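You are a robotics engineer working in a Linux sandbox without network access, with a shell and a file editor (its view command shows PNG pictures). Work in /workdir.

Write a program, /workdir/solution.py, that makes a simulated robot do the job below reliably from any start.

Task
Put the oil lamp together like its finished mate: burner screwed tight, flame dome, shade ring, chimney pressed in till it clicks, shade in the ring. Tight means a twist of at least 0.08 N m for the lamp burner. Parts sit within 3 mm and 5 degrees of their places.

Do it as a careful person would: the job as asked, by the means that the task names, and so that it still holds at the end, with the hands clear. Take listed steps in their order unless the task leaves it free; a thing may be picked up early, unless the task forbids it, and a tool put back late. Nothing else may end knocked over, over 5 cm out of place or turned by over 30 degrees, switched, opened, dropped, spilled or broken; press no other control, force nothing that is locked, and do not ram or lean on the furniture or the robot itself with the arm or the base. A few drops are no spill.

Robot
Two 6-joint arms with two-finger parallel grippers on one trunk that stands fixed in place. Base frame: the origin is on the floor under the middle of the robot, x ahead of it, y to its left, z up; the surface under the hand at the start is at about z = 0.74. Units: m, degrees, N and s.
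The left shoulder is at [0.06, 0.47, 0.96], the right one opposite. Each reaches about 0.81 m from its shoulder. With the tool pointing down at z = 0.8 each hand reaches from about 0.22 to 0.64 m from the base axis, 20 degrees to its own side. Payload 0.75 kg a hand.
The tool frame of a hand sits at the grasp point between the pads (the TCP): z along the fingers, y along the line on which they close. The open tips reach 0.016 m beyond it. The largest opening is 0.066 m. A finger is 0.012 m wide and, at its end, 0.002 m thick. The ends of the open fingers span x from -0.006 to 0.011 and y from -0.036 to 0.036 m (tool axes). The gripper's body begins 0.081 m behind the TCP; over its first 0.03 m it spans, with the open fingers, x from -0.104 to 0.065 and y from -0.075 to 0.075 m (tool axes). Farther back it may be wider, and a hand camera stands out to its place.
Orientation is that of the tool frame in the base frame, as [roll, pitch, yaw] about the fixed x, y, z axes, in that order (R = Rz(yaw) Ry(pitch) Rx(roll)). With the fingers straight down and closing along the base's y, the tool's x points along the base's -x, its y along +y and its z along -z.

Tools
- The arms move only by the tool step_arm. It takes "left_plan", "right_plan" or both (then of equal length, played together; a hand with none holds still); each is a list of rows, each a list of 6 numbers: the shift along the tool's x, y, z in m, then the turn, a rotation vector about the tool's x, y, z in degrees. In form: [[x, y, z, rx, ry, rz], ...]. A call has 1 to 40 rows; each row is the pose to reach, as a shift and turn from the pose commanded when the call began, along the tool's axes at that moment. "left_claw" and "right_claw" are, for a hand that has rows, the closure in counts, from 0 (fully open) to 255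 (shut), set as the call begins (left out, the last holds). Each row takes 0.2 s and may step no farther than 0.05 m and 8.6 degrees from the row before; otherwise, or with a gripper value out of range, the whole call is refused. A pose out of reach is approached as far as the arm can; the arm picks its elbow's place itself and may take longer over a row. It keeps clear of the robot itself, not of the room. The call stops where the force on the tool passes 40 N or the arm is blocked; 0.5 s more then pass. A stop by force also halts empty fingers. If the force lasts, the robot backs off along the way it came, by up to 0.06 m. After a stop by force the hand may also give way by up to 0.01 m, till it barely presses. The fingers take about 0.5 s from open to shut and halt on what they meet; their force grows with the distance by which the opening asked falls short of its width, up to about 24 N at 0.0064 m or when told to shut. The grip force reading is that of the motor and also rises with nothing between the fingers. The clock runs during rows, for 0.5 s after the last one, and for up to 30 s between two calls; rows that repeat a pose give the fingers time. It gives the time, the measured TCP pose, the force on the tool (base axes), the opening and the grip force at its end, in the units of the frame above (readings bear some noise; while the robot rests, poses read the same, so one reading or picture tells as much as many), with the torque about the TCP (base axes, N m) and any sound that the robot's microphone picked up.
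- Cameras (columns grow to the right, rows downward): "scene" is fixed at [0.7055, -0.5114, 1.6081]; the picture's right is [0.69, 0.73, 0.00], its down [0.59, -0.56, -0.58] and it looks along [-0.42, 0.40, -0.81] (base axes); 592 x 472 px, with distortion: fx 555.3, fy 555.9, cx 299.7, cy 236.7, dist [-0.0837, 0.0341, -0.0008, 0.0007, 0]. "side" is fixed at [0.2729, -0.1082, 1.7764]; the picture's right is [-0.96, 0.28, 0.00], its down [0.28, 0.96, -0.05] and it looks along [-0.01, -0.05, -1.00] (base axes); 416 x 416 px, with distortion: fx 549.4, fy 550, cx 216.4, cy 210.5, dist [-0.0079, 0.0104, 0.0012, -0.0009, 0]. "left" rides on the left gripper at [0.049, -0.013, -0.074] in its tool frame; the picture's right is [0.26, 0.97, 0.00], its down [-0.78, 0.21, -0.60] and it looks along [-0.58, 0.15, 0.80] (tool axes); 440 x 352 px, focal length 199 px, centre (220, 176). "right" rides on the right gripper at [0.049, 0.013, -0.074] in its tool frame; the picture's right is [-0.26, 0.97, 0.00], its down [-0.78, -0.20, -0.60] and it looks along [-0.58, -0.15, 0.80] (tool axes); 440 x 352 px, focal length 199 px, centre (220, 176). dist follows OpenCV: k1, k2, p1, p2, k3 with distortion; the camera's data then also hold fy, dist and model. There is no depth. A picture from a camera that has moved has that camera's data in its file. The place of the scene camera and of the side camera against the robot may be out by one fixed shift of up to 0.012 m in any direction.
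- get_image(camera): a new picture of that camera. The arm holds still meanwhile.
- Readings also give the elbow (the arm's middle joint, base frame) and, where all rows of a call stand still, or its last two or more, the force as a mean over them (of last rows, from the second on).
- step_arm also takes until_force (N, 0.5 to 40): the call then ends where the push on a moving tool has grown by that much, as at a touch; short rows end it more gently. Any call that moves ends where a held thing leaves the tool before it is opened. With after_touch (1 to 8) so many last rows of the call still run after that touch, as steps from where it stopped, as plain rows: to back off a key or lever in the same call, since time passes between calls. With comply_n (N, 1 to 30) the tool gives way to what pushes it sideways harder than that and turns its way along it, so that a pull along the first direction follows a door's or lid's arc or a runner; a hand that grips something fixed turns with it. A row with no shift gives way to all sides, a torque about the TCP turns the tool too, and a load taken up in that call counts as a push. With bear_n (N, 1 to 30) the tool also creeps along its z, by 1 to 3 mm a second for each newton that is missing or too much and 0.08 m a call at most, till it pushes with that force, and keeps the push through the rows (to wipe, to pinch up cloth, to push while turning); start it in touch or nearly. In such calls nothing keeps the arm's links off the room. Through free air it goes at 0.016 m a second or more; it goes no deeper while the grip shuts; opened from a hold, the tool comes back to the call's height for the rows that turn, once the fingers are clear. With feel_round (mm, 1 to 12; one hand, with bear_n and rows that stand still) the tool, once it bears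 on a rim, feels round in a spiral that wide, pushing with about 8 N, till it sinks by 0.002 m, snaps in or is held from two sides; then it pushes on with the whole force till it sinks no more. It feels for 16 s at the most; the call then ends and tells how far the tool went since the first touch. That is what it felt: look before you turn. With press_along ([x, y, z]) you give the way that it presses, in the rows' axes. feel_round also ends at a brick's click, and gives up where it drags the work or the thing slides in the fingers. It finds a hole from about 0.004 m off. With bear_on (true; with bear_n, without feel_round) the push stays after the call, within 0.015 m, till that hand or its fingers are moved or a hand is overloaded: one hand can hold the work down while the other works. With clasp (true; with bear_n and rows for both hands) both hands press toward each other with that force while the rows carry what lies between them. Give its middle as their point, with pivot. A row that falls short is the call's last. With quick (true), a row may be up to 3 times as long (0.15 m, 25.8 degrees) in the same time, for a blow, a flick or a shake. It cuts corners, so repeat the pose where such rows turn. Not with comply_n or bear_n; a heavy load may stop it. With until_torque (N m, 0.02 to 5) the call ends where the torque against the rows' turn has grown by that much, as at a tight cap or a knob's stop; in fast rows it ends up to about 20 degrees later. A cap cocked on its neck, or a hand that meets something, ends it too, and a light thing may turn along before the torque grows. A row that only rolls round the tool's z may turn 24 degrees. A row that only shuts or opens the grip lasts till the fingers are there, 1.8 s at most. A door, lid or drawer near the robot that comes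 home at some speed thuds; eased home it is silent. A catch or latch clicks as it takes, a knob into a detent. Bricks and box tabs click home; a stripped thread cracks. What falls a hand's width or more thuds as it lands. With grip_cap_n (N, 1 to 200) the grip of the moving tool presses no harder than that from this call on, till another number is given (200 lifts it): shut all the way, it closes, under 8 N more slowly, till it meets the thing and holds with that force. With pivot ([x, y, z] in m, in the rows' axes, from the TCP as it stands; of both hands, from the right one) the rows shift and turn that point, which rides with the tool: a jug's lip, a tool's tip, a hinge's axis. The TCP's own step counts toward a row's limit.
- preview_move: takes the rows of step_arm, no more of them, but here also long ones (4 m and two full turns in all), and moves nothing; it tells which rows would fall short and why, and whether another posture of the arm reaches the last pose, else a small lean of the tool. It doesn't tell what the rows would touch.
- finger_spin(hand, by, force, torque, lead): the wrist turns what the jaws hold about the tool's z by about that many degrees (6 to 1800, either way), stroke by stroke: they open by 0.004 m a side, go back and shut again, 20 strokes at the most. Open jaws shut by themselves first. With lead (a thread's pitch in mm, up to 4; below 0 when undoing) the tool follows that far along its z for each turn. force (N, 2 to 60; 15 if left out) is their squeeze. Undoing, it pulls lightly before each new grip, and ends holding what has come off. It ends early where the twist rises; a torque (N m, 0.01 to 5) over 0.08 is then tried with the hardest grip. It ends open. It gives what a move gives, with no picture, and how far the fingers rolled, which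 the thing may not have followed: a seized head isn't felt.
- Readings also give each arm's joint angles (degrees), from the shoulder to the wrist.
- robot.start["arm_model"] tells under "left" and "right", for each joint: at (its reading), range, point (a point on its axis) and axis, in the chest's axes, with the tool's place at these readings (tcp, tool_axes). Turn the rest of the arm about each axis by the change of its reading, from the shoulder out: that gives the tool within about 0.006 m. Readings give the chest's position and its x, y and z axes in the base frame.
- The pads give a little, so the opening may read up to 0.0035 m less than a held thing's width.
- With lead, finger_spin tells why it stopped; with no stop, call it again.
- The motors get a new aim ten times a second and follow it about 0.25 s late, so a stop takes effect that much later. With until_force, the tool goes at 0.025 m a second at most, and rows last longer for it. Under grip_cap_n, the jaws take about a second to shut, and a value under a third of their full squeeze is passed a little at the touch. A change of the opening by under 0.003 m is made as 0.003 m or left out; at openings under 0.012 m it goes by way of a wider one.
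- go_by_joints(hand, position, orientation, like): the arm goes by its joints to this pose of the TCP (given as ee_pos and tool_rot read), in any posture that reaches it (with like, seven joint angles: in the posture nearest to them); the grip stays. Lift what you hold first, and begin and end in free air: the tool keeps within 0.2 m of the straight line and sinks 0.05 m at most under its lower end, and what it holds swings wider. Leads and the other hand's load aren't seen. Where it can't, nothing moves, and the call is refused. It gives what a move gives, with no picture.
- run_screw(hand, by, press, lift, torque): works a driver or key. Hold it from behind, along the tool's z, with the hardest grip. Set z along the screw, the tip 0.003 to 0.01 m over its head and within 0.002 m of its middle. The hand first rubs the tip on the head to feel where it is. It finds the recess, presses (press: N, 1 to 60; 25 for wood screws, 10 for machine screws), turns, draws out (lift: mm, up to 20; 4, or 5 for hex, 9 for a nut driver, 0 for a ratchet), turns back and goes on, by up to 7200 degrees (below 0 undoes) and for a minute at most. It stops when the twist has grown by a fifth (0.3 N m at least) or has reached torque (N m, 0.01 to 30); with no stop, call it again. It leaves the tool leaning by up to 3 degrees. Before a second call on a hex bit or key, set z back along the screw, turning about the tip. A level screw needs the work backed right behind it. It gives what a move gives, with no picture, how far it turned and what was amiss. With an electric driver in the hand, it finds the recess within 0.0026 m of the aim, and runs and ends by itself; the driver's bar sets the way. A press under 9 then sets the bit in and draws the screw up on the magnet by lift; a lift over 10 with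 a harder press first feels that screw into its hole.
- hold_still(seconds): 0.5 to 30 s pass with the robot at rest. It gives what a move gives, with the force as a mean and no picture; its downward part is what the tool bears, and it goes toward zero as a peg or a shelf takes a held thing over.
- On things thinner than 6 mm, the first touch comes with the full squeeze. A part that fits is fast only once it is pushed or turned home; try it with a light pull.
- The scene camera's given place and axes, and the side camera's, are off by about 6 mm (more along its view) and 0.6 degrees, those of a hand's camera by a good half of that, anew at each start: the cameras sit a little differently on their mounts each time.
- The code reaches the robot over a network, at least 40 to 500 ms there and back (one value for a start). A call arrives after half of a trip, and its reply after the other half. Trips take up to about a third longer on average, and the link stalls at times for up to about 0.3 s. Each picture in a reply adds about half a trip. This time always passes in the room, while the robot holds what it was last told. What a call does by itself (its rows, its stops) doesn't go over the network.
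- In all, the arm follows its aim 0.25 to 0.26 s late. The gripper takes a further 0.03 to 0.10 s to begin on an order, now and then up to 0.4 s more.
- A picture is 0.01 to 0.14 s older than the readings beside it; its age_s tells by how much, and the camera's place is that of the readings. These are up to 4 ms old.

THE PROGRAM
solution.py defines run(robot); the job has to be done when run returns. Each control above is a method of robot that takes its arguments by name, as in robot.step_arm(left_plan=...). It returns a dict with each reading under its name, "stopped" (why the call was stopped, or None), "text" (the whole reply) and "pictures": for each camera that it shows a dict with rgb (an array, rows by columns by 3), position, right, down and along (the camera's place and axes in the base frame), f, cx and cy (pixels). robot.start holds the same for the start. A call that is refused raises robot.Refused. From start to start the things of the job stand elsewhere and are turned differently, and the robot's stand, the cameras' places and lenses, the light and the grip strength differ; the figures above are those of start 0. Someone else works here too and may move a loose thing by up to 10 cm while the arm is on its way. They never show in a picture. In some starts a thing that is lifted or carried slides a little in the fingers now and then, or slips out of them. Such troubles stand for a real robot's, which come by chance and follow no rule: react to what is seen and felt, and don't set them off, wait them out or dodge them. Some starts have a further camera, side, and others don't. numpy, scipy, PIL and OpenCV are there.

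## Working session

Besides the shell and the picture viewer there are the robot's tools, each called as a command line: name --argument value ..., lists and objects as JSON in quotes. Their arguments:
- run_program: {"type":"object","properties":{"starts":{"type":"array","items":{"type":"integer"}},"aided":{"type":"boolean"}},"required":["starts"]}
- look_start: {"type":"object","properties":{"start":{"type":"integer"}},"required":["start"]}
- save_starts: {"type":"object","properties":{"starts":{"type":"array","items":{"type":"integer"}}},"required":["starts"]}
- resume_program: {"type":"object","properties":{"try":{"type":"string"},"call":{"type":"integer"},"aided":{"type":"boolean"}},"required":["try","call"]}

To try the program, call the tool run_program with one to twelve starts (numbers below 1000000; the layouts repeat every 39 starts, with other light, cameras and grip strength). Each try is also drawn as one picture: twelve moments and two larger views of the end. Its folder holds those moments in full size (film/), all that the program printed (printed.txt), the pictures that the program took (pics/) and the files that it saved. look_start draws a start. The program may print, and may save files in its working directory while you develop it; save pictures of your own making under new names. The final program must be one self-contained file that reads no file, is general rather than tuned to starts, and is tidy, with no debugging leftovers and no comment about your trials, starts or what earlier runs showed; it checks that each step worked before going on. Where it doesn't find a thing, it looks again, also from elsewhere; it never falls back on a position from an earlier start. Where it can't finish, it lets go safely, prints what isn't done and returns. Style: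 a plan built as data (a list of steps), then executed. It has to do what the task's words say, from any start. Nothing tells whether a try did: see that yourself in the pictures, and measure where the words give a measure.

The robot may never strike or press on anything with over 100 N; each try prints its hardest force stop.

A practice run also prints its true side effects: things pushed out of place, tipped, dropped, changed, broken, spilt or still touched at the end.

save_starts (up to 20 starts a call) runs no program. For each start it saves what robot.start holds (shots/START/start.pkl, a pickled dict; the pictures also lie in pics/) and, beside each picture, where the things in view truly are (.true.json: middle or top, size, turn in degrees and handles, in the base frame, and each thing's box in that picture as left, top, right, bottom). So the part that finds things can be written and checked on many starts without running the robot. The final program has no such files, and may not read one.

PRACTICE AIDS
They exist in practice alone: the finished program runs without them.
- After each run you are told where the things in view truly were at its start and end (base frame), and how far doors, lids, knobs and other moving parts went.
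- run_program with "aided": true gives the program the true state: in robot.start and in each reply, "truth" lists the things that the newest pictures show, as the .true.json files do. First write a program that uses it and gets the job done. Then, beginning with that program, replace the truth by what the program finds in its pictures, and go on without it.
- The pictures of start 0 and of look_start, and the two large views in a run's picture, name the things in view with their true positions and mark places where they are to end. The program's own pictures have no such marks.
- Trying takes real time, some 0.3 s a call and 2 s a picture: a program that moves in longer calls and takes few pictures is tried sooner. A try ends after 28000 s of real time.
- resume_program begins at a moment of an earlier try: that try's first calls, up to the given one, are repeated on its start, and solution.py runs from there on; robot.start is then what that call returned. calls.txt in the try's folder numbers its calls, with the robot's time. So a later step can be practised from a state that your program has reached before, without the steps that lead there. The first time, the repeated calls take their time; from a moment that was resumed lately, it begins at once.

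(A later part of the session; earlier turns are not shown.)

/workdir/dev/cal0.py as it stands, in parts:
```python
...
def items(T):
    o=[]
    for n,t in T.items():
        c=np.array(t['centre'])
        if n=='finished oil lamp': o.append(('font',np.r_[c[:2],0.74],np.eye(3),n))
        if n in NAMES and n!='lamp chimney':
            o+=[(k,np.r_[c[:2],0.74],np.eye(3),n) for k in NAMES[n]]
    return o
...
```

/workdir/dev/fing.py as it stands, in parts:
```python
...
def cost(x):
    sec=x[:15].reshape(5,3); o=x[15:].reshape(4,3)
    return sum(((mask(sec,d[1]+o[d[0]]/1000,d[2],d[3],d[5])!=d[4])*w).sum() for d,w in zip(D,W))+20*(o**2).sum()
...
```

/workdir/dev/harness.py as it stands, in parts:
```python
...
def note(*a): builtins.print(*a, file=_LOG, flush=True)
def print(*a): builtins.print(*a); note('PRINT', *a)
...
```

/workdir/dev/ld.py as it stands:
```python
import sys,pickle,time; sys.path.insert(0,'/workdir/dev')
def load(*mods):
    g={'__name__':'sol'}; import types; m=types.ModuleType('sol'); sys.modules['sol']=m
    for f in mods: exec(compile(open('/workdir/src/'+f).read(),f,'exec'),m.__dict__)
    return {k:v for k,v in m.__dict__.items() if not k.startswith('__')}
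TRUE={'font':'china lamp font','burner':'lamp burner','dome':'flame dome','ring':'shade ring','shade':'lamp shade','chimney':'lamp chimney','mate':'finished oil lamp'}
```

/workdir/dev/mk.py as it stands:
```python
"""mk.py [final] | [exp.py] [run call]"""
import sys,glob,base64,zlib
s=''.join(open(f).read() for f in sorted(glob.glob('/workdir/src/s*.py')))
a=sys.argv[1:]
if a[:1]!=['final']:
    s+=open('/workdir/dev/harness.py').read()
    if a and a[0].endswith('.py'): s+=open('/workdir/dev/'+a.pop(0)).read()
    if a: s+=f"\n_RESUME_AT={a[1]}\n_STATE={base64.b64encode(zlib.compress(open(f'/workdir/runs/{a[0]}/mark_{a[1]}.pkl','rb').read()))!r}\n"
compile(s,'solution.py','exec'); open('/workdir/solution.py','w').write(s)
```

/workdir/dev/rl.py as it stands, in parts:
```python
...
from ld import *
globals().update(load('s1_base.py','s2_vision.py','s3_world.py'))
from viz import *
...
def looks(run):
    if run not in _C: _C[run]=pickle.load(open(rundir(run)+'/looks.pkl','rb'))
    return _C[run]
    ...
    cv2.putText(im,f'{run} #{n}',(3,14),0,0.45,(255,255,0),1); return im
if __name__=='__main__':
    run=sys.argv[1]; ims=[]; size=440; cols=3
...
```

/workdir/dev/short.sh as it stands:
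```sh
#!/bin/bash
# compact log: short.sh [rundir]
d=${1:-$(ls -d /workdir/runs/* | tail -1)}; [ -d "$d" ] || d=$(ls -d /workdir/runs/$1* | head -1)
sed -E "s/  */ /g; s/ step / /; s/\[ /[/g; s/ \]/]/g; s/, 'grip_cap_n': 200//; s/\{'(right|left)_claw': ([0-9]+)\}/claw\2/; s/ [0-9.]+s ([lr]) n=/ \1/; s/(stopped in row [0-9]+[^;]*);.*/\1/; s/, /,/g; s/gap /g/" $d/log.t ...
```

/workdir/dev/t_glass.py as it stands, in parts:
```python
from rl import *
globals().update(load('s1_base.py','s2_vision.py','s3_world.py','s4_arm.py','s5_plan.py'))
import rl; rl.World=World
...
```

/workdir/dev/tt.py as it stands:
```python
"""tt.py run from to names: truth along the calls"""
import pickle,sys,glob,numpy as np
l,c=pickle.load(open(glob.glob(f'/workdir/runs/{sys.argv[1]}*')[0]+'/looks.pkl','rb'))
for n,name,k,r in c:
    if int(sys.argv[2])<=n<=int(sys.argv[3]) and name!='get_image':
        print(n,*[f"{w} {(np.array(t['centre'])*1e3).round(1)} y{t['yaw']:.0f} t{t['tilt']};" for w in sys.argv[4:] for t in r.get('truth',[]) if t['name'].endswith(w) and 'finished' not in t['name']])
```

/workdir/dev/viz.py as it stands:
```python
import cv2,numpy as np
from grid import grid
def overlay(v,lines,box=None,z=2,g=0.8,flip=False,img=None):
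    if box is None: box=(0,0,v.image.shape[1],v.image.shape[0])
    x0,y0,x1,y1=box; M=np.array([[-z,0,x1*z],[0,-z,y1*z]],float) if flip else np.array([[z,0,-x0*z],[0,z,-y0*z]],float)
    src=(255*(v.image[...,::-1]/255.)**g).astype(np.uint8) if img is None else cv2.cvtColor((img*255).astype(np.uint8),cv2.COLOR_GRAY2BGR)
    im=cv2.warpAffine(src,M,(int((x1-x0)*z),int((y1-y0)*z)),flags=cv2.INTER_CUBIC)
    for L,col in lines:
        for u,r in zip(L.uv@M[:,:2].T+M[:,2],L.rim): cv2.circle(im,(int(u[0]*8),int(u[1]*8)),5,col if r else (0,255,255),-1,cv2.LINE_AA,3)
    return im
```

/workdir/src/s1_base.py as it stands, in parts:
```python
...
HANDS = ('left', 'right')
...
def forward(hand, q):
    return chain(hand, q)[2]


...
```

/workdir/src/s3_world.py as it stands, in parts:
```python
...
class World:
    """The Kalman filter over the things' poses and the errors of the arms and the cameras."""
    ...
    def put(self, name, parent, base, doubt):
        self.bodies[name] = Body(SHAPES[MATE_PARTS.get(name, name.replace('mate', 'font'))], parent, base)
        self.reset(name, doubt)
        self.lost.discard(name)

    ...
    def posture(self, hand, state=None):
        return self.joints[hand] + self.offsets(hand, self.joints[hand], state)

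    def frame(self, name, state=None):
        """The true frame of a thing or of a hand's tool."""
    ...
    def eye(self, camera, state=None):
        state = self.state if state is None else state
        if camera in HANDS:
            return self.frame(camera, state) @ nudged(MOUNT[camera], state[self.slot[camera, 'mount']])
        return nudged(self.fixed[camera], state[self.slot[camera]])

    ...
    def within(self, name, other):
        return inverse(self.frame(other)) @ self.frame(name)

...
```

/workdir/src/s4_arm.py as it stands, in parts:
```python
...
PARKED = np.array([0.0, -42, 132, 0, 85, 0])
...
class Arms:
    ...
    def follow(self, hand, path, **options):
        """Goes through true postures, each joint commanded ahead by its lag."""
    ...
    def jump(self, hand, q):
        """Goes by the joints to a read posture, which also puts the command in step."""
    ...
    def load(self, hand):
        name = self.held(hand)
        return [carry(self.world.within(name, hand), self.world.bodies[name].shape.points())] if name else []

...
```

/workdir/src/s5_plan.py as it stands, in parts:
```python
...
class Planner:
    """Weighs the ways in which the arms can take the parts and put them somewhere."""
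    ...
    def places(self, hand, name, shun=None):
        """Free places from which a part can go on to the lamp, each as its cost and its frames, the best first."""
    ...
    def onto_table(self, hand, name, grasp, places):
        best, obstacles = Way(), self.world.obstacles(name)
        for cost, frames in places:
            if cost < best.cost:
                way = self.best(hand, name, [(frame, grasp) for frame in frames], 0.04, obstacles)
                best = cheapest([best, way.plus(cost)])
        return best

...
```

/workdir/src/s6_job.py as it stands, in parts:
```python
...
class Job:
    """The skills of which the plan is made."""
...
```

```bash
cd /workdir; dev/short.sh 027_start5 | cut -c1-260 | head -120 | tail -75
```

```text
MARK font 28
STEP screw the burner tight
>> pick burner ('right',2.27,30,[35.0,53.0,54.0,2.0,43.0,-4.0])
#29 r3 claw0 [344.6 -54.6 870.1] g65.9 F [2.5,4.8,-6.1] [0.17,-0.23,0.07]
#30 r18 [606.6 -83.5 831.9] g65.9 F [-12.6,-8.7,1.7] [0.15,-0.2,0.05]
fingers right True [5.18 3. -4.65]
#31 look right ms!:0.34/1.0/-1 bu:0.89/1.0/0 ma:0.94/1.0/0 do:1.00/0.3/0 | err do[-6.1 1.1 0.5] bu[-5. 1.9 0.]
turn burner 0.54 0.03 -70 -68.0
>> pick burner ('right',2.91,30,[30.0,58.0,45.0,21.0,54.0,-43.0])
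#32 r3 claw0 [606.6 -83.3 831.7] g65.9 F [-12.7,-8.4,1.6] [0.09,-0.15,0.01]
#33 r6 [605.7 -86. 827.1] g65.9 F [-16.2,-9.2,2.0] [0.02,-0.29,-0.09]
#34 look right ms:0.57/0.9/1 bu:0.87/1.0/1 ma:0.91/0.8/1 ri:0.86/0.5/1 do:0.97/1.0/0 | err do[-6.1 1.2 0.5] ri[-6. 2.5 0.5] bu[-5.1 2. 0.]
#35 r6 [606. -86.3 801.5] g65.9 F [0.2,0.9,3.7] [-0.21,0.17,0.15]
#36 r4 [605.3 -86.2 800.6] g65.9 F [-10.8,-5.5,3.0] [0.0,-0.3,-0.03]
 settle [0.22 -1.46 -1.46] [-0.09 0.04 -0.16] q [30. 60. 46. 21. 51. -45.]
#37 look right ms!:0.12/0.9/-1 bu:0.81/1.0/0 ma:0.91/0.9/1 do:0.99/0.7/0 | err do[-6.2 1.2 0.5] bu[-5.2 2.1 0.]
#38 r7 [605.8 -85.2 764.2] g65.9 F [-14.6,-8.6,4.0] [-0.18,0.22,0.08]
#39 r2 [606.3 -84.7 765.5] g65.9 F [4.8,3.0,-5.3] [0.12,-0.23,-0.09]
#40 r3 [606.1 -84.3 765.7] g65.9 F [18.0,9.2,-6.4] [-0.09,0.14,0.07]
#41 r3 [605.3 -84.8 761.9] g65.9 F [19.5,11.7,-6.8] [-0.26,0.23,0.15]
 settle [0.52 -0.18 -1.14] [0.02 -0.42 -0.21] q [30. 64. 46. 23. 47. -47.]
#42 look right bu:0.86/1.0/0 ms!:0.01/0.7/-1 ma:0.90/0.9/1 | err bu[-5.1 2.2 0.]
#43 r3 claw255 [604.6 -84.6 762.1] g46.4 F [20.0,11.7,-1.2] [-0.14,0.2,0.18]
#44 look right bu:0.91/0.7/0 ms!:0.05/0.5/-1 ma:0.87/0.6/0 do:0.85/0.2/0 | err do[-6. 1.3 0.5] bu[-4.9 3. 0.6]t0.6/0
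#45 r8 [604.9 -85.2 801.6] g46.4 F [2.2,0.5,-5.8] [0.21,-0.19,-0.08]
#46 look right bu:0.88/0.7/0 ms!:0.78/0.5/74 ma:0.95/0.3/1 ri:0.63/0.2/0 do:0.97/1.0/0 | err do[-6. 1.2 0.5] ri[-6. 2.6 0.5] bu[-4.9 2.8 1.]t0.7/0
>> set_down right burner
#47 r24 [550.3 -426.8 799.4] g46.4 F [-2.4,0.4,2.2] [-0.1,-0.1,-0.02]
#48 look right bu:0.90/0.7/0 ms:0.76/0.4/6 ma:0.98/0.4/21 | err bu[-4.2 2.4 -0.5]t0.5/1
#49 r7 [548.8 -425.5 771.6] g46.4 F [-1.9,0.2,3.0] [-0.15,-0.07,-0.02]
#50 look right bu:0.89/0.7/0 ms!:0.22/0.5/-1 ma:0.96/0.5/6 | err bu[-4. 2.9 0.2]t0.5/0
#51 r6 [550.6 -426.5 758.1] g46.4 F [-6.5,0.3,4.0] [0.12,0.21,0.18]
 misfit [3.5 -419.06 -91.12] 0.5
>> leave right burner None
#52 r5 [550.3 -427.4 756.8] g46.4 F [2.9,-0.2,2.0] [-0.03,0.05,0.05]
 press 0 moved [-0.02 0.1 0.04 -0.2 -0.23 -0.05] lag [-0.05 0.54 0.1 0.01 -0.12 -0.1]
#53 r3 claw0 [549.7 -427.9 756.7] g65.9 F [0.3,-0.9,1.0] [0.05,-0.03,-0.05] heard: thud,thud
#54 r8 [550.9 -428.4 804.] g65.9 F [0.4,1.3,-7.9] [-0.06,-0.23,-0.2]
#55 look right bu!:0.33/1.0/-1 ms:0.90/1.0/4 ma:0.93/1.0/0 ch:0.85/0.4/0 | err ch[-6.1 2.1 0.2]
#56 look scene fo:0.64/1.0/1 ms:0.88/0.9/5 ma:0.89/0.9/1 ri:0.95/1.0/1 ch:0.66/0.6/0 do:0.90/1.0/0 | err fo[-5.7 2.8 0.] do[-5.5 1.7 0.5] ri[-5.2 3.2 0.5] ch[-5.7 1.6 0.1]
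#57 look side ms:1.00/0.6/3 ma:0.96/0.6/0 fo:0.99/1.0/1 sh:0.91/1.0/0 ri:0.99/1.0/1 bu!:0.00/0.8/-1 do:0.90/1.0/1 ch:0.73/1.0/1 | err fo[-5.6 3.1 0.] do[-5.4 1.8 0.5] ri[-5.2 3.2 0.5] sh[-5.7 3.9 0.6] ch[-5.4 1.7 0.2]
search burner ['right','scene','side'] False [0.07 -0.01 -0.15] 
PRINT Trouble when I came to screw the burner tight: the burner is not where it was.
>> recover
#58 r3 claw0 [551.5 -428.3 805.4] g65.9 F [1.4,0.0,-7.0] [-0.08,-0.21,-0.18]
#59 r8 [553.4 -429. 856.7] g65.9 F [2.2,0.2,-7.2] [0.01,-0.27,-0.2]
#60 look right sh:0.65/0.2/0 ms:0.86/1.0/1 ma:0.95/1.0/0 ch:0.90/0.5/1 | err sh[-5.7 3.7 0.5] ch[-5.4 1.8 0.2]
search burner ['right'] False [-0.22] 
#61 r24 [227. -475.3 1024.3] g65.9 F [4.1,-0.9,2.2] [0.11,-0.27,0.0]
#62 look scene fo:0.90/1.0/0 ms:0.70/0.9/1 ma:0.92/0.9/1 ri:0.95/1.0/1 ch:0.69/1.0/1 do:0.94/1.0/0 | err fo[-5.7 3.1 0.] do[-5.5 1.8 0.5] ri[-5.2 3.2 0.5] ch[-5.4 1.6 0.2]
#63 look side ms:1.00/0.6/1 ma:0.94/0.6/0 fo:0.99/1.0/1 sh:0.92/1.0/0 ri:0.99/1.0/1 do:0.89/1.0/1 ch:0.71/1.0/1 | err fo[-5.7 3.2 0.] do[-5.5 1.8 0.5] ri[-5.2 3.1 0.5] sh[-5.7 3.8 0.5] ch[-5.3 1.7 0.2]
search burner ['scene','side'] False [0.07 -0.02 -0.11] 
#64 r20 [170.7 -286.6 1048.4] g65.9 F [-1.4,-2.8,-4.8] [0.22,-0.18,0.05]
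#65 look scene sh:0.93/1.0/2 fo:0.90/1.0/0 ms:0.70/0.9/1 ma:0.90/0.9/0 ri:0.95/1.0/0 ch:0.71/1.0/1 do:0.94/1.0/0 | err fo[-5.7 3.2 0.] do[-5.5 1.8 0.5] ri[-5.3 3.1 0.5] sh[-5.3 3.2 0.5] ch[-5.3 1.7 0.2]
#66 look side ms:0.99/0.6/1 ma:0.95/0.6/0 fo:0.97/1.0/0 sh:0.91/1.0/0 ri:0.99/1.0/1 do:0.88/1.0/1 ch:0.70/1.0/1 | err fo[-5.7 3.3 0.] do[-5.5 1.8 0.5] ri[-5.3 3. 0.5] sh[-5.3 3.4 0.5] ch[-5.2 1.7 0.2]
#67 look right sh:0.97/0.7/0 fo:0.92/1.0/0 ms:0.81/0.6/1 ma:0.85/0.7/0 ri!:0.42/1.0/-1 ch:1.00/0.2/0 do:0.90/1.0/0 | err fo[-5.6 2.9 0.] do[-5.5 1.7 0.5] sh[-5.2 2.9 0.5] ch[-5.1 1.6 0.2]
search burner ['scene','side','right'] False [-0.09 -0.29 -0.29] 
#68 r9 [307.8 -229. 1067.7] g65.9 F [-5.5,-4.1,-2.4] [-0.15,0.08,-0.02]
#69 look scene sh:0.93/1.0/1 fo:0.91/1.0/0 ms:0.70/0.9/1 ma:0.89/0.9/0 ri:0.95/0.5/0 ch:0.69/1.0/0 do:0.94/1.0/0 | err fo[-5.6 2.9 0.] do[-5.5 1.7 0.5] ri[-5.5 2.9 0.5] sh[-5.1 2.8 0.5] ch[-5.2 1.6 0.2]
#70 look side ms:1.00/0.6/1 ma:0.94/0.6/0 fo:1.00/1.0/0 sh:0.91/1.0/0 ri:0.99/1.0/1 do:0.88/1.0/1 ch:0.74/1.0/1 | err fo[-5.6 3. 0.] do[-5.5 1.7 0.5] ri[-5.5 2.8 0.5] sh[-5.1 3. 0.5] ch[-5.1 1.6 0.2]
#71 look right sh:0.91/1.0/1 fo:0.96/0.8/0 ms:0.91/0.9/1 ma:0.88/0.9/1 ri:0.97/0.2/2 ch:0.62/0.5/0 do:0.88/1.0/1 | err fo[-5.6 2.7 0.] do[-5.5 1.7 0.5] ri[-5.6 2.8 0.5] sh[-5.2 2.6 0.5] ch[-5.1 1.6 0.2]
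search burner ['scene','side','right'] False [-0.07 -0.1 -0.25] 
#72 r12 [373. -416.7 1067.] g65.9 F [8.6,2.9,2.4] [0.13,-0.1,0.0]
#73 look scene | err
#74 look side ms:1.00/0.6/1 ma:0.95/0.6/0 fo:1.00/1.0/0 sh:0.91/1.0/0 ri:0.99/1.0/1 do:0.89/1.0/1 ch:0.72/1.0/1 | err fo[-5.6 2.7 0.] do[-5.5 1.7 0.5] ri[-5.6 2.7 0.5] sh[-5.2 2.7 0.5] ch[-5. 1.6 0.2]
#75 look right fo:0.96/0.4/0 sh:0.97/1.0/1 do:1.00/0.8/0 | err fo[-5.7 2.7 0.] do[-5.6 1.6 0.5] sh[-5.3 2.6 0.5]
search burner ['scene','side','right'] False [-0.11 -0.34 -0.39] 
#76 l21 [164.5 290.1 1048.1] g65.9 F [-3.0,5.6,-4.0] [0.09,0.17,0.03]
#77 r10 [227.3 -476.1 1024.8] g65.9 F [4.5,0.0,3.6] [0.09,0.18,-0.01]
#78 look scene fo:0.91/1.0/0 ms:0.70/0.9/1 ma:0.92/0.9/0 ri:0.95/1.0/0 ch:0.71/1.0/1 do:0.94/1.0/0 | err fo[-5.7 2.7 0.] do[-5.6 1.6 0.5] ri[-5.7 2.7 0.5] ch[-5.2 1.5 0.2]
#79 look side ms:0.97/0.6/0 ma:0.94/0.6/0 fo:1.00/1.0/0 sh:0.91/1.0/0 ri:0.99/1.0/1 do:0.87/1.0/1 ch:0.72/1.0/1 | err fo[-5.7 2.7 0.] do[-5.6 1.6 0.5] ri[-5.7 2.6 0.5] sh[-5.3 2.6 0.5] ch[-5.1 1.5 0.2]
fingers left True [4.97 1.69 -2.18]
#80 look left fo:0.85/1.0/3 ms:0.70/0.4/2 sh:0.86/0.7/3 ma:0.91/0.6/1 ri!:0.26/1.0/-1 do:0.52/1.0/1 ch:0.72/1.0/2 | err fo[-4.4 2.5 0.] do[-4.1 0.7 0.5] sh[-4.7 2.1 0.5] ch[-4.6 0.3 0.2]
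search burner ['scene','side','left'] False [-0.02 -0.1 -0.12] 
#81 l9 [289.4 223.3 1064.4] g65.9 F [-5.3,5.1,-5.7] [-0.03,-0.18,0.04]
```

```bash
cd /workdir; python3 dev/tt.py 027_start5 47 55 burner; cd dev; python3 rl.py 027_start5 56- 57- 50 55- c2 s520
```

```text
47 burner [ 556.5 -424.2  800. ] y-73 t1;
49 burner [ 554.5 -423.2  772. ] y-73 t0;
51 burner [ 556.5 -424.2  758. ] y-73 t1;
52 burner [ 556.5 -425.2  757. ] y-73 t1;
53 burner [ 543.1 -531.1   23. ] y-103 t86;
54 burner [ 583.  -442.9   20. ] y79 t0;
```

View /workdir/out/g.png

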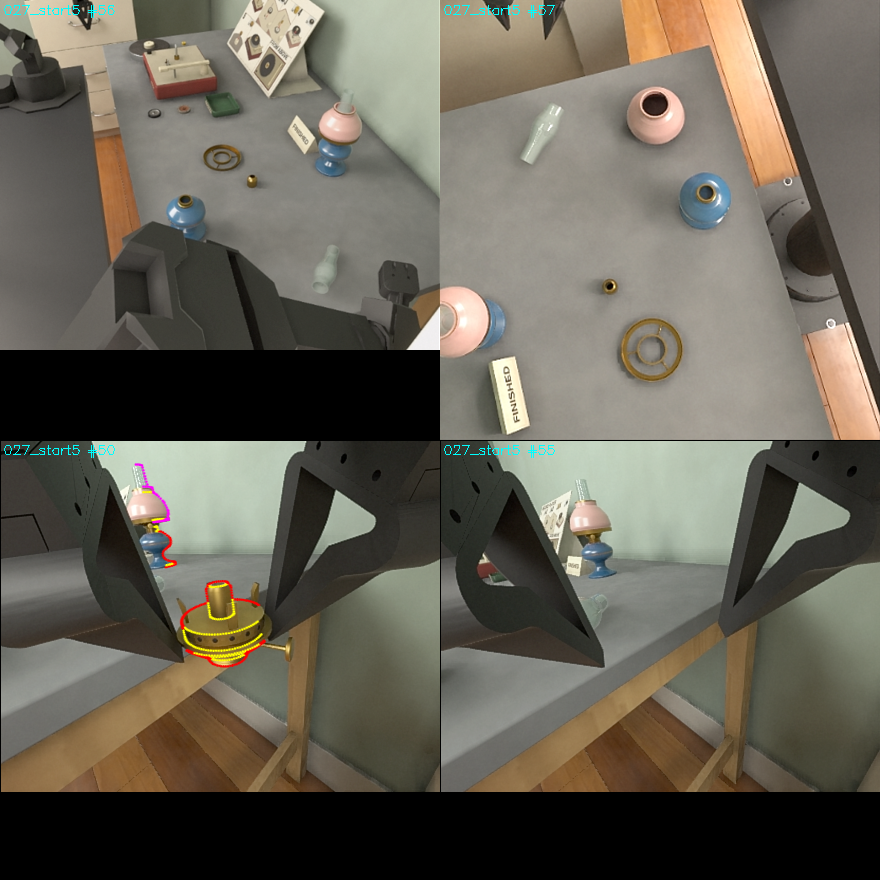

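```bash
cd /workdir/dev; cat ld.py; cat > t_ref.py <<'E'
from rl import *
globals().update(load('s1_base.py','s2_vision.py','s3_world.py','s4_arm.py','s5_plan.py'))
import copy
def state(run,n):
    n_,cam,pic,d,truth=[l for l in looks(run)[0] if l[0]<=n][-1]; w=World()
    for k,(p,b) in d['bodies'].items(): w.put(k,p,b,np.eye(6))
    w.__dict__.update({k:copy.deepcopy(v) for k,v in d.items() if k!='bodies'}); return w
if __name__=='__main__':
  for r in (1,3,4,6,8):
    w=state(f'027_start{r}',9999); p=Planner(w); way=p.onto_table('right','chimney',w.within('right','chimney'),p.places('right','chimney'))
    print(r,w.posture('right').round(0),way.posture.round(0),way.cost.round(2),way.frame[:3,3],forward('right',way.posture)[:3,3],forward('right',way.posture)[:3,2])
E
python3 t_ref.py; cd ..; dev/short.sh 027_start4 | grep -m1 -B6 REFUSED | cut -c1-200; dev/short.sh 026 | grep -A3 ">> set_down" | cut -c1-200; dev/short.sh 026 | grep -A12 ">> set_down" | grep settle
```

```text
import sys,pickle,time; sys.path.insert(0,'/workdir/dev')
def load(*mods):
    g={'__name__':'sol'}; import types; m=types.ModuleType('sol'); sys.modules['sol']=m
    for f in mods: exec(compile(open('/workdir/src/'+f).read(),f,'exec'),m.__dict__)
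    return {k:v for k,v in m.__dict__.items() if not k.startswith('__')}
TRUE={'font':'china lamp font','burner':'lamp burner','dome':'flame dome','ring':'shade ring','shade':'lamp shade','chimney':'lamp chimney','mate':'finished oil lamp'}
1 [ 23.  24.  71. -22.  77. -79.] [  6.  26. 132. -11. -52.   5.] 1.0 [ 0.55 -0.39  0.74] [ 0.54 -0.39  0.87] [ 0.93  0.25 -0.27]
3 [33. 44. 41.  9. 88. 62.] [ 46.  34. 134.   1. -74.  -0.] 1.96 [ 0.4  -0.12  0.74] [ 0.4  -0.13  0.87] [ 0.71  0.71 -0.05]
4 [ 35. -16. 119. -23.  59. -52.] [ 15.  20. 149.   0. -63.   2.] 0.89 [ 0.46 -0.36  0.74] [ 0.45 -0.36  0.87] [ 0.93  0.25 -0.27]
6 [ 53.  46.  39. -17.  98. -50.] [ 46.  25. 133.   1. -53.   1.] 0.88 [ 0.4  -0.12  0.74] [ 0.4  -0.12  0.87] [ 0.68  0.68 -0.27]
8 [36. 31. 54. -0. 98. -0.] [ 38.  26. 133.  -8. -54.   3.] 0.9 [ 0.43 -0.15  0.74] [ 0.43 -0.15  0.87] [ 0.69  0.68 -0.26]
#211 r3 claw255 [344. -349. 761.7] g26.2 F [1.6,1.4,2.1] [-0.18,0.15,-0.1]
#212 look right ch:1.00/0.4/2 | err ch[-5.1 -1.3 0.3]t96.4/97
#213 r8 [343.8 -349.9 801.6] g26.2 F [-0.9,-1.0,-8.4] [0.18,-0.16,0.11]
#214 look right sh:1.00/0.2/0 ch:0.97/0.4/1 | err sh[-5. -0.9 0.5] ch[-5.6 -1.1 1.]t96.3/97
>> set_down right chimney
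#215 r11 [374.9 -325.5 974.8] g26.2 F [3.4,2.7,-3.7] [-0.11,0.02,-0.03]
REFUSED go_by_joints it found no way there; nothing moved
>> set_down right chimney
#178 r38 [356.3 -275.5 868.8] g26.3 F [-0.3,0.2,1.7] [-0.2,-0.13,-0.06]
#179 look right ri:0.77/0.6/0 fo:0.93/0.9/1 bu:0.95/0.4/1 ch:0.95/0.5/20 | err fo[-6. -0.5 0.] ri[-6.3 -1. -0.5]t0.1/0 bu[-5.9 -0.4 1.1]t1.4/0 ch[-6.9 -0.6 -0.5]t0.9/2
#180 r7 [358.4 -275.3 838.5] g26.3 F [-7.1,-2.4,3.2] [0.14,0.16,0.12]
```

```bash
cd /workdir; cat > dev/e7.py <<'E'

def experiment(robot):
    job = Job(robot); a = job.arms; w = job.world
    for h in HANDS: a.jump(h, PARKED)
    def between(a, b): return list(np.linspace(a, b, int(max(abs(b - a) / [3, 3, 3, 7, 6, 7])) + 2)[1:])
    def go(h, *qs):
        path = []; last = w.posture(h)
        for q in qs: q = np.array(q, float); path += between(last, q); last = q
        t = a.reply['time']; s = a.follow(h, path); note('   want', last, 'got', w.joints[h].round(1), s, 'dt', round(a.reply['time'] - t, 1), len(path))
    for h in HANDS[::-1]:
        for A, B in (([35, -25, 119, -23, 59, -52], [15, -15, 149, 0, -63, 2]), ([33, 10, 61, 9, 88, 62], [46, -5, 134, 1, -74, 0]), ([20, -20, 110, 60, 50, -40], [30, -15, 130, -30, -50, 50])):
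            A, B = np.array(A, float), np.array(B, float)
            a.jump(h, PARKED); go(h, A)
            note('plain'); go(h, B); go(h, A)
            if abs(w.joints[h] - A).max() > 10: a.jump(h, A)
            note('pure'); M = A + (B - A) * A[4] / (A[4] - B[4]); go(h, M + np.eye(6)[4] * 15, M - np.eye(6)[4] * 15, B); go(h, M - np.eye(6)[4] * 15, M + np.eye(6)[4] * 15, A)
            try: a.jump(h, B); note('jump ok', w.joints[h].round(1))
            except Trouble as t: note(t)
            try: a.jump(h, A)
            except Trouble as t: note(t)
        a.jump(h, PARKED)
E
python3 dev/mk.py e7.py
```

```text
(no output)
```

run_program --starts '[4]'

```text
start 4: the program ran to its end; ended at 183 s after 52 calls; force stops 0; side effects: none; picture: runs/028_start4/film.png
truly, at the start (base frame, m): china lamp font middle [0.552, -0.203, 0.788], turned -50.0 degrees; flame dome middle [0.563, -0.294, 0.753], turned -92.0 degrees; shade ring middle [0.592, 0.023, 0.744], turned 130.0 degrees; lamp shade middle [0.39, -0.187, 0.774], turned 157.0 degrees; lamp burner middle [0.408, -0.026, 0.76], turned 5.0 degrees; lamp chimney middle [0.355, -0.391, 0.76], turned 176.0 degrees; new idler wheel middle [0.358, 0.25, 0.745], turned -90.0 degrees; cracked idler wheel middle [0.448, 0.245, 0.745], turned -90.0 degrees; green scrap tray middle [0.563, 0.225, 0.751], turned -90.0 degrees; portable record player middle [0.478, 0.44, 0.796], turned -90.0 degrees
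truly, at the end (base frame, m): china lamp font middle [0.552, -0.203, 0.788], turned -50.0 degrees; flame dome middle [0.563, -0.294, 0.753], turned -92.0 degrees; shade ring middle [0.592, 0.023, 0.744], turned 130.0 degrees; lamp shade middle [0.39, -0.187, 0.774], turned 157.0 degrees; lamp burner middle [0.408, -0.026, 0.76], turned 5.0 degrees; lamp chimney middle [0.355, -0.391, 0.76], turned 176.0 degrees; portable record player middle [0.478, 0.44, 0.796], turned -90.0 degrees; turntable platter middle [0.418, 0.668, 0.76], turned -90.0 degrees; new idler wheel middle [0.358, 0.25, 0.745], turned -90.0 degrees; cracked idler wheel middle [0.448, 0.245, 0.745], turned -90.0 degrees
```

```bash
cd /workdir; dev/short.sh 028 | sed -E 's/ g6[0-9.]+ F \[[^]]*\] \[[^]]*\]//' | cut -c1-220 | grep -v "^#[0-9]* [rl][0-9]* \[[^]]*\] *$"
```

```text
#1 2.0s go_b l n=0 [220.8 469.5 1022.7]
#2 3.8s go_b r n=0 [221.9 -469.1 1023.]
#3 4.7s go_b r n=0 [221.7 -469.6 1022.7]
 want [35. -25. 119. -23. 59. -52.] got [34.8 -25.1 119.1 -22.9 59.1 -52.3] None dt 5.1 12
plain
 want [15. -15. 149. 0. -63. 2.] got [15.2 -15.2 148.9 0.3 -62.5 1.6] None dt 4.9 21
 want [35. -25. 119. -23. 59. -52.] got [35.4 -25.2 119. -23.2 59.2 -51.6] None dt 4.9 21
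pure
 want [15. -15. 149. 0. -63. 2.] got [15.3 -15.3 148.8 0.3 -62.7 1.6] None dt 5.4 23
 want [35. -25. 119. -23. 59. -52.] got [35.1 -25.3 119.2 -23. 59.1 -51.7] None dt 5.1 22
REFUSED go_by_joints it found no way there; nothing moved
go_by_joints was refused: it found no way there; nothing moved
#9 31.4s go_b r n=0 [358.3 -342.3 1070.6]
#10 33.0s go_b r n=0 [222.3 -469.9 1023.]
 want [33. 10. 61. 9. 88. 62.] got [33. 10.4 60.5 9. 88.5 62.] None dt 5.5 24
plain
 want [46. -5. 134. 1. -74. 0.] got [45.5 -5.3 133.8 0.4 -73.5 0.4] None dt 6.4 28
 want [33. 10. 61. 9. 88. 62.] got [33.2 9.9 61.1 8.9 88.1 62.2] None dt 6.1 27
pure
 want [46. -5. 134. 1. -74. 0.] got [45.5 -5.6 134.2 0.3 -73.5 0.5] None dt 7.1 32
 want [33. 10. 61. 9. 88. 62.] got [33. 10. 61.2 8.9 88. 61.9] None dt 7.2 32
REFUSED go_by_joints it found no way there; nothing moved
go_by_joints was refused: it found no way there; nothing moved
#16 66.4s go_b r n=0 [433.9 -190.7 1156.5]
#17 68.7s go_b r n=0 [220.7 -469.1 1023.1]
 want [20. -20. 110. 60. 50. -40.] got [20.1 -20.2 109.9 59.4 50.1 -39.8] None dt 3.7 9
plain
 want [30. -15. 130. -30. -50. 50.] got [29.9 -15. 129.7 -30.4 -49.6 50.4] None dt 4.2 17
 want [20. -20. 110. 60. 50. -40.] got [20.4 -20.6 110.4 59.4 49.5 -39.6] None dt 4.1 17
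pure
 want [30. -15. 130. -30. -50. 50.] got [30.3 -15.1 129.8 -29.6 -49.3 49.6] None dt 4.9 20
 want [20. -20. 110. 60. 50. -40.] got [20.4 -20.6 110.2 59.2 50. -39.5] None dt 4.9 20
REFUSED go_by_joints it found no way there; nothing moved
go_by_joints was refused: it found no way there; nothing moved
#23 91.6s go_b r n=0 [372.9 -214.8 1183.9]
#24 93.7s go_b r n=0 [221.7 -468.7 1022.8]
#25 94.6s go_b l n=0 [219.3 469.4 1021.3]
 want [35. -25. 119. -23. 59. -52.] got [35.4 -25.3 119. -23.1 59.4 -51.6] None dt 5.2 12
plain
 want [15. -15. 149. 0. -63. 2.] got [15. -15.4 148.8 0. -62.2 2.2] None dt 4.9 21
 want [35. -25. 119. -23. 59. -52.] got [35.1 -25.3 119. -22.9 59.1 -51.8] None dt 4.9 21
pure
 want [15. -15. 149. 0. -63. 2.] got [14.5 -15.5 148.9 -0.6 -62.3 2.5] None dt 5.3 23
 want [35. -25. 119. -23. 59. -52.] got [35.1 -25.1 119. -22.7 59.1 -52.3] None dt 5.1 22
REFUSED go_by_joints it found no way there; nothing moved
go_by_joints was refused: it found no way there; nothing moved
#31 121.2s go_b l n=0 [358.3 342.1 1071.3]
#32 122.8s go_b l n=0 [222.3 469.9 1023.1]
 want [33. 10. 61. 9. 88. 62.] got [33.1 10. 60.8 9.1 88.5 62.] None dt 5.4 24
plain
 want [46. -5. 134. 1. -74. 0.] got [45.8 -5.4 134. 0.7 -73.4 0.4] None dt 6.4 28
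 want [33. 10. 61. 9. 88. 62.] got [32.7 9.8 61.5 9.2 87.7 61.9] None dt 6.1 27
pure
 want [46. -5. 134. 1. -74. 0.] got [45.8 -5.2 133.8 0.5 -73.6 0.5] None dt 7.2 32
 want [33. 10. 61. 9. 88. 62.] got [32.8 10.1 60.7 9. 88.2 62.] None dt 7.1 32
REFUSED go_by_joints it found no way there; nothing moved
go_by_joints was refused: it found no way there; nothing moved
#38 156.2s go_b l n=0 [434. 191.5 1156.7]
#39 158.5s go_b l n=0 [221.1 469.3 1023.1]
 want [20. -20. 110. 60. 50. -40.] got [20. -20.1 110. 59.4 50.1 -39.9] None dt 3.5 9
plain
 want [30. -15. 130. -30. -50. 50.] got [30.4 -15.6 130.1 -29.9 -49.2 50.1] None dt 4.2 17
 want [20. -20. 110. 60. 50. -40.] got [19.9 -20.3 109.8 59.2 50.2 -39.9] None dt 4.1 17
pure
 want [30. -15. 130. -30. -50. 50.] got [30.4 -15.2 129.8 -29.7 -49.3 49.9] None dt 4.9 20
 want [20. -20. 110. 60. 50. -40.] got [20. -20.5 110.3 59.3 49.8 -39.7] None dt 4.9 20
REFUSED go_by_joints it found no way there; nothing moved
go_by_joints was refused: it found no way there; nothing moved
#45 181.3s go_b l n=0 [373.3 215.6 1183.8]
#46 183.3s go_b l n=0 [222. 468.8 1022.6]
real 127 cpu 1
```

```bash
cd /workdir; S='s/ F \[[^]]*\] \[[^]]*\]//'; echo == 1; dev/short.sh 027_start1 | sed -E "$S" | grep -m1 -B12 -A12 "PRINT Trouble" | cut -c1-200; echo == 6;  dev/short.sh 027_start6 | grep -B4 -A3 "stopped" | cut -c1-230 | head -60
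```

```text
== 1
#119 l5 [539. 51.4 761.2] g62.0
#120 l3 [538.6 52.3 758.2] g62.0
#121 l4 [538.4 52.5 758.2] g62.0
#122 l4 [538.5 52.5 758.3] g62.0
#123 l4 [538.4 52.5 758.2] g62.0
#124 l4 [538.6 52.1 758.4] g62.0
#125 l5 [539.9 53.1 758.7] g62.0
 settle [0. -0.32 -0.19] [-0.06 -0.16 0.13] q [42. 60. 51. -6. 49. 15.]
#126 look left ri:0.81/0.8/0 ms!:0.00/0.6/-1 ma:0.96/1.0/1 | err ri[5.4 1.9 0.5]
#127 l3 claw255 [541.3 53. 759.] g46.5
#128 look left ri:0.82/0.7/1 ms!:0.00/0.6/-1 ma:0.94/1.0/1 | err ri[4.8 0.9 -0.1]t0.5/0
#129 l8 [541.9 51.8 800.2] g0.0 stopped in row 6 (left hand): the held thing left the tool
PRINT Trouble when I came to set the shade ring on the burner: the ring is not between the fingers.
>> recover
#130 l3 claw31 [541.9 51.9 800.] g58.0
#131 l9 [545.3 48.6 867.5] g58.0
#132 look left fo:0.86/0.3/1 ms!:0.15/0.9/-1 ma:0.94/1.0/0 ch:0.94/0.4/1 | err fo[3.4 2.1 0.] ch[3.8 0.9 0.1]
search ring ['left'] True [0.44] [0.55,0.056,0.744]
>> pick ring ('left',1.65,20,[40.0,55.0,49.0,1.0,56.0,-3.0])
#133 l3 claw15 [545.1 48.5 868.1] g62.0
#134 245.7s go_b l n=0 [540.5 54.4 817.4] g62.0
#135 look left fo:0.93/0.2/0 ri:0.81/1.0/0 ms:0.66/0.8/2 ma:0.97/1.0/0 | err fo[3.5 2.1 0.] ri[4.8 1.8 0.5]
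turn ring 0.48 0.01 3 153.0
>> pick ring ('left',1.91,20,[42.0,56.0,47.0,-6.0,58.0,17.0])
#136 l3 claw15 [540.3 54.3 816.1] g62.0
== 6
 settle [0.65 -0.35 -0.38] [-0.42 -0.29 0.34] q [24. 25. 93. 0. 63. -153.]
#40 r3 claw255 [465.8 -296.7 868.3] g39.4 F [0.2,0.7,2.9] [-0.25,0.23,-0.01]
#41 r5 [465.9 -296.9 867.5] g39.4 F [3.9,0.7,19.3] [-0.13,0.06,-0.04]
 press 16 moved [-0.3 0.06 0.03 0.68 -0.11 -0.1] lag [-0.3 -1.19 -0.87 -0.48 -0.11 -0.04]
#42 r37 {'until_torque': 0.1} [469.4 -293.3 867.] g39.4 F [-3.4,-1.0,0.8] [0.16,-0.31,-0.08] stops so far: 1,the hardest at 40 N stopped in row 13 (right hand): the force on the tool passed its limit at 40 N (the readings are from
#43 r5 [469.5 -293.5 866.9] g39.4 F [3.2,0.2,12.4] [-0.32,-0.39,-0.04] stops so far: 1,the hardest at 40 N
 press 16 moved [-0.17 -0.03 0.06 0.3 -0.14 -0.49] lag [-0.18 -1.28 -0.82 -0.63 0.04 -0.44]
#44 r26 {'until_torque': 0.1} [468.5 -299.6 866.] g39.4 F [3.8,1.8,14.5] [-0.32,-0.28,0.06] stops so far: 1,the hardest at 40 N
>> regrip right
>> leave right burner font 0.009213433358812202
#45 r5 [468.2 -298.6 865.9] g39.4 F [1.2,0.5,2.0] [0.17,-0.3,-0.02] stops so far: 2,the hardest at 40 N stopped in row 1 (right hand): the force on the tool passed its limit at 40 N (the readings are from after the stop)
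 press 0 moved [0.02 -0. 0.06 0.22 -0.09 0.11] lag [0. 0. 0. 0. 0. 0.]
#46 r3 claw0 [467.9 -297.7 867.3] g66.1 F [-0.6,0.3,0.2] [0.06,0.02,-0.02] stops so far: 2,the hardest at 40 N
#47 r5 [470.6 -297.6 884.6] g66.1 F [-0.1,0.1,-6.1] [0.04,-0.3,0.04] stops so far: 2,the hardest at 40 N
--
 settle [-0.24 0.05 -0.62] [-0.19 0.14 -0.06] q [23. 25. 93. 2. 64. -153.]
#76 r3 claw255 [464.1 -296.2 865.7] g39.4 F [-1.7,-1.2,3.6] [-0.01,-0.03,0.02] stops so far: 2,the hardest at 40 N
#77 r5 [464.5 -296.5 865.5] g39.4 F [-0.2,-0.2,18.9] [-0.07,-0.28,0.02] stops so far: 2,the hardest at 40 N
 press 16 moved [-0.2 0.02 0.04 0.42 -0.08 -0.13] lag [-0.22 -1.23 -0.94 -0.38 0. -0.1]
#78 r38 {'until_torque': 0.1} [464.4 -295. 863.5] g39.4 F [-4.5,-2.1,-0.7] [0.05,-0.4,-0.03] stops so far: 2,the hardest at 40 N stopped in row 6 (right hand): the torque grew by the amount asked
#79 r5 [464.4 -295.2 863.3] g39.4 F [5.1,1.8,16.1] [-0.25,0.4,-0.01] stops so far: 2,the hardest at 40 N
 press 16 moved [-0.08 -0.15 0.25 0.1 -0.34 -0.1] lag [-0.1 -1.39 -0.71 -0.61 -0.16 -0.07]
#80 r33 {'until_torque': 0.1} [464. -294.4 863.4] g39.4 F [1.0,1.1,-0.9] [0.02,0.04,-0.04] stops so far: 2,the hardest at 40 N stopped in row 3 (right hand): the torque grew by the amount asked
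>> leave right burner font
#81 r5 [464. -294.5 863.3] g39.4 F [9.1,5.1,1.8] [-0.08,0.28,-0.08] stops so far: 2,the hardest at 40 N
 press 0 moved [-0.01 0. 0.01 -0. -0.06 -0.01] lag [-0.03 0.29 0.08 -0.07 -0.08 0.01]
```

```bash
cd /workdir; S='s/ F \[[^]]*\] \[[^]]*\]//'; echo == 3; dev/short.sh 027_start3 | sed -E "$S" | awk '/STEP set the shade ring/{f=1} /STEP press/{f=0} f' | cut -c1-210 | tail -n +14; echo == 4;  dev/short.sh 027_start4 | sed -E "$S"| grep -m1 -B24 -A3 "PRINT Trouble" | cut -c1-200
```

```text
== 3
 settle [-0.3 0.8 -0.29] [0.07 0.2 0.36] q [55. 64. 42. 11. 58. -33.]
#115 look right ri:0.76/0.9/1 | err ri[-4.1 1.2 0.5]
#116 r5 [410.2 70.3 759.3] g62.4
#117 r4 [411.4 73.2 759.6] g62.4
 settle [0.72 0.48 0.43] [0.39 0.19 -0.79] q [55. 65. 42. 11. 55. -32.]
#118 look right ri:0.78/0.8/8 | err ri[-3.7 0. 0.5]
#119 r3 claw255 [411.1 73.8 759.4] g46.5
#120 look right ri:0.81/0.7/1 | err ri[-4. 0.7 -1.1]t0.2/0
#121 r8 [412.5 74.9 801.5] g46.5
#122 look right ri:0.78/0.7/0 | err ri[-4. 0.8 -1.1]t0.7/1
#123 r36 [390.5 -397.5 919.4] g46.5
#124 look right ri:0.79/0.7/0 fo:0.92/0.3/0 bu:0.73/0.3/0 do:0.81/0.8/1 ch:0.79/0.5/3 | err fo[-1.6 0.8 0.] do[-2.6 0.3 -0.3]t1.1/0 ri[-1.5 0.1 -0.2]t0.6/1 bu[-0.8 0.3 0.8]t1.7/0 ch[-0.9 3. 0.2]
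>> align right ring 0.025
#125 r7 [391. -396.5 893.6] g46.5
#126 r4 [389.8 -395.4 893.1] g46.5
#127 r4 [389.4 -395.9 892.8] g46.5
 settle [-0.32 0.29 0.2] [0.13 0.07 -0.01] q [14. -5. 133. -2. 32. 7.]
#128 look right ri:0.79/0.7/0 fo:0.93/0.4/3 bu:0.90/0.7/1 do:0.85/0.8/1 ch:0.90/0.4/1 | err fo[-1.7 1. 0.] do[-2.3 0.4 -0.4]t0.9/0 ri[-0.6 0.4 -0.5]t0.2/0 bu[-0.7 0.3 0.8]t1.7/0 ch[-0.9 2.9 0.2]
MARK offered ring 128
>> sink right ring 0
#129 r9 [397. -398.1 873.4] g46.2
 misfit [-7.28 4.5 6.62] 2.1
#130 r10 [393.8 -397.6 874.1] g45.9
#131 r5 [394.9 -397.7 873.8] g45.9
 misfit [-5.47 3.41 7.13] 1.8
#132 r10 [392.1 -397.5 874.6] g45.9
#133 r5 [394.4 -398.5 873.9] g45.9
 misfit [-4.62 3.86 7.03] 1.8
#134 r11 [391.2 -397.7 874.6] g45.9
#135 r5 [392.7 -398.4 873.6] g45.9
 misfit [-3.1 3.05 7.01] 1.6
PRINT Trouble when I came to set the shade ring on the burner: the ring does not go down onto its seat.
>> recover
#136 r3 claw255 [392.8 -398.5 873.6] g45.9
#137 r8 [391.7 -395.9 923.4] g45.9
#138 look right ri!:0.19/0.7/-1 fo:0.95/0.2/3 bu:0.84/0.6/2 do!:0.39/0.5/-1 ch:0.79/0.5/1 | err fo[0.2 1.7 0.] bu[-0.1 1.3 0.8]t1.8/0 ch[-0.8 3.1 0.2]
#139 r1 [389.6 -397. 918.3] g45.9
#140 look right ri:0.72/0.6/21 fo:0.96/0.4/1 bu:0.96/0.7/3 do:0.58/0.2/0 ch:0.86/0.5/1 | err fo[0.1 1.6 0.] do[-1.5 1.1 -0.5]t0.7/0 ri[0.1 1.5 -0.5]t26.3/27 bu[-0.2 1.1 0.9]t1.8/0 ch[-0.7 3.3 0.2]
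>> align right ring 0.025
PRINT Trouble when I came to set the shade ring on the burner: a straight move leaves the reach of the arm.
>> recover
#141 r3 claw255 [389.2 -397.1 917.6] g45.9
#142 r8 [389. -395.2 968.1] g45.9
#143 look right ri:0.80/0.6/1 fo:0.94/0.3/0 bu:0.92/0.9/0 ma:0.86/0.2/3 do:0.80/0.9/0 ch:0.62/0.7/0 | err fo[-0.1 1.4 0.] do[-1.6 1.1 -0.4]t0.8/0 ri[0.2 1. -0.4]t27.0/27 bu[-0.4 1. 0.9]t1.8/0 ch[-0.7 3.1 0.2]
#144 r24 [401.2 -400.5 914.8] g45.9
#145 look right ri:0.74/0.6/1 sh:0.53/0.6/1 bu:0.68/0.7/8 do:0.72/0.3/2 ch:0.66/0.9/0 | err do[-1.9 1. -0.6]t0.8/0 ri[-0.8 0.9 0.4]t0.7/1 sh[0.3 -0.8 0.5] bu[-1.1 0.8 1.1]t1.6/0 ch[-0.6 3.1 0.2]
>> align right ring 0.025
#146 r6 [401.4 -400.1 890.7] g45.9
#147 r4 [399.6 -398.2 891.1] g45.9
#148 r3 [399.5 -400.3 889.2] g45.9
#149 r4 [399.3 -400.3 889.] g45.9
#150 r4 [399. -400. 888.] g45.9
#151 r4 [398.7 -399.9 888.1] g45.9
#152 r4 [399. -399.5 888.2] g45.9
 settle [-0.5 -0.43 -0.86] [-0.05 0.1 0.37] q [-5. 28. 97. 29. 93. -141.]
#153 look right fo:0.86/0.3/4 ri:0.70/0.5/0 sh:0.66/0.5/2 bu:0.72/0.4/3 do:0.77/0.4/2 ch:0.77/0.8/0 | err fo[-1. 1.3 0.] do[-2.1 1.1 -0.7]t0.4/0 ri[-1.3 0.9 -0.3]t0.1/0 sh[0.7 -0.9 0.5] bu[-1.3 0.8 0.9]t1.6/0 c
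MARK offered ring 153
>> sink right ring 0
#154 r9 [401.1 -400.3 867.4] g45.4
 misfit [-1.57 1.62 3.23] 0.4
#155 r10 [400.8 -400.3 867.4] g45.4
#156 r4 [400.8 -400.3 867.] g45.4
 misfit [-1.36 1.53 2.81] 0.4
#157 r10 [400.6 -400.3 867.1] g45.4
#158 r4 [400.8 -400.4 866.9] g45.4
 misfit [-1.25 1.51 2.69] 0.4
#159 r11 [400.1 -400. 866.8] g45.4
#160 r4 [400.5 -400. 866.4] g45.4
 misfit [-1.32 1.02 2.1] 0.7
>> leave right ring font
#161 r5 [400.4 -400. 866.3] g45.4
 press 0 moved [0.01 0.02 -0.02 -0.03 0.08 0.01] lag [0. 0.26 0.11 0.12 0.18 0.01]
#162 r3 claw15 [400.2 -400.4 866.] g62.2
#163 r8 [400.4 -400.7 907.3] g62.2
#164 look right ri:0.63/0.7/3 sh:0.56/0.4/0 bu:0.85/0.5/12 do:0.75/0.7/3 ch:0.77/1.0/0 | err do[-1.5 0.6 -0.8]t0.5/0 ri[-1.3 2.7 -1.6]t0.6/0 sh[0.9 -0.9 0.5] bu[-0.8 0.4 1.1]t1.3/0 ch[-0.5 3. 0.2]
 seat ring [2.22 -1.33 0.62]
MARK ring 164
== 4
#21 r6 [402.1 -19.5 806.3] g66.0
 settle [-0.99 -0.28 0.67] [-0.14 -0.04 0.02] q [52. 53. 54. -0. 73. 9.]
#22 look right bu:0.94/1.0/3 ri:0.89/0.8/1 | err ri[0.7 -5.2 0.5] bu[1.1 -4.1 0.]
#23 r8 [401.8 -20.2 763.8] g66.0
#24 r4 [404.4 -22.8 761.3] g66.0
#25 r5 [404. -19.5 764.] g66.0
 settle [0.38 0.54 0.11] [0.04 0.06 -0.12] q [52. 57. 55. 0. 68. 9.]
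#26 look right bu:0.79/1.0/4 ri:0.86/0.8/1 | err ri[0.2 -5.5 0.5] bu[0.6 -4.4 0.]
#27 r3 claw255 [404.5 -19.1 764.1] g46.2
#28 look right bu:0.90/0.8/1 ri:0.91/0.5/1 | err ri[0.1 -5.6 0.5] bu[-0.1 -4.4 -0.9]t0.9/0
#29 r8 [403.9 -19.6 803.2] g46.2
#30 look right bu:0.92/0.8/0 ri:0.93/0.5/1 | err ri[-0.1 -5.8 0.5] bu[-0.8 -4.6 -0.6]t0.7/0
#31 r23 [548.7 -198.1 894.3] g46.2
#32 look right ma:0.99/0.4/0 fo:1.00/0.6/0 bu:0.87/0.8/0 | err fo[-1.2 -4.7 -0.] bu[-1.5 -4.6 -0.3]t0.5/1
>> align right burner 0.011
#33 r7 [546.6 -196.4 866.9] g46.2
#34 r4 [546.2 -197.2 864.6] g46.2
#35 r4 [547. -197.7 863.3] g46.2
#36 r5 [546.3 -197.4 864.6] g46.2
#37 r4 [546.4 -197.4 864.5] g46.2
#38 r4 [546.5 -197.5 864.3] g46.2
#39 r5 [547.8 -197.5 865.5] g46.2
#40 r4 [545. -198.4 863.] g46.2
#41 r5 [544.9 -197.9 860.8] g46.2
PRINT Trouble when I came to screw the burner tight: the right arm does not get to its place.
>> recover
#42 r3 claw255 [545. -197.8 860.9] g46.2
>> leave right burner font
```

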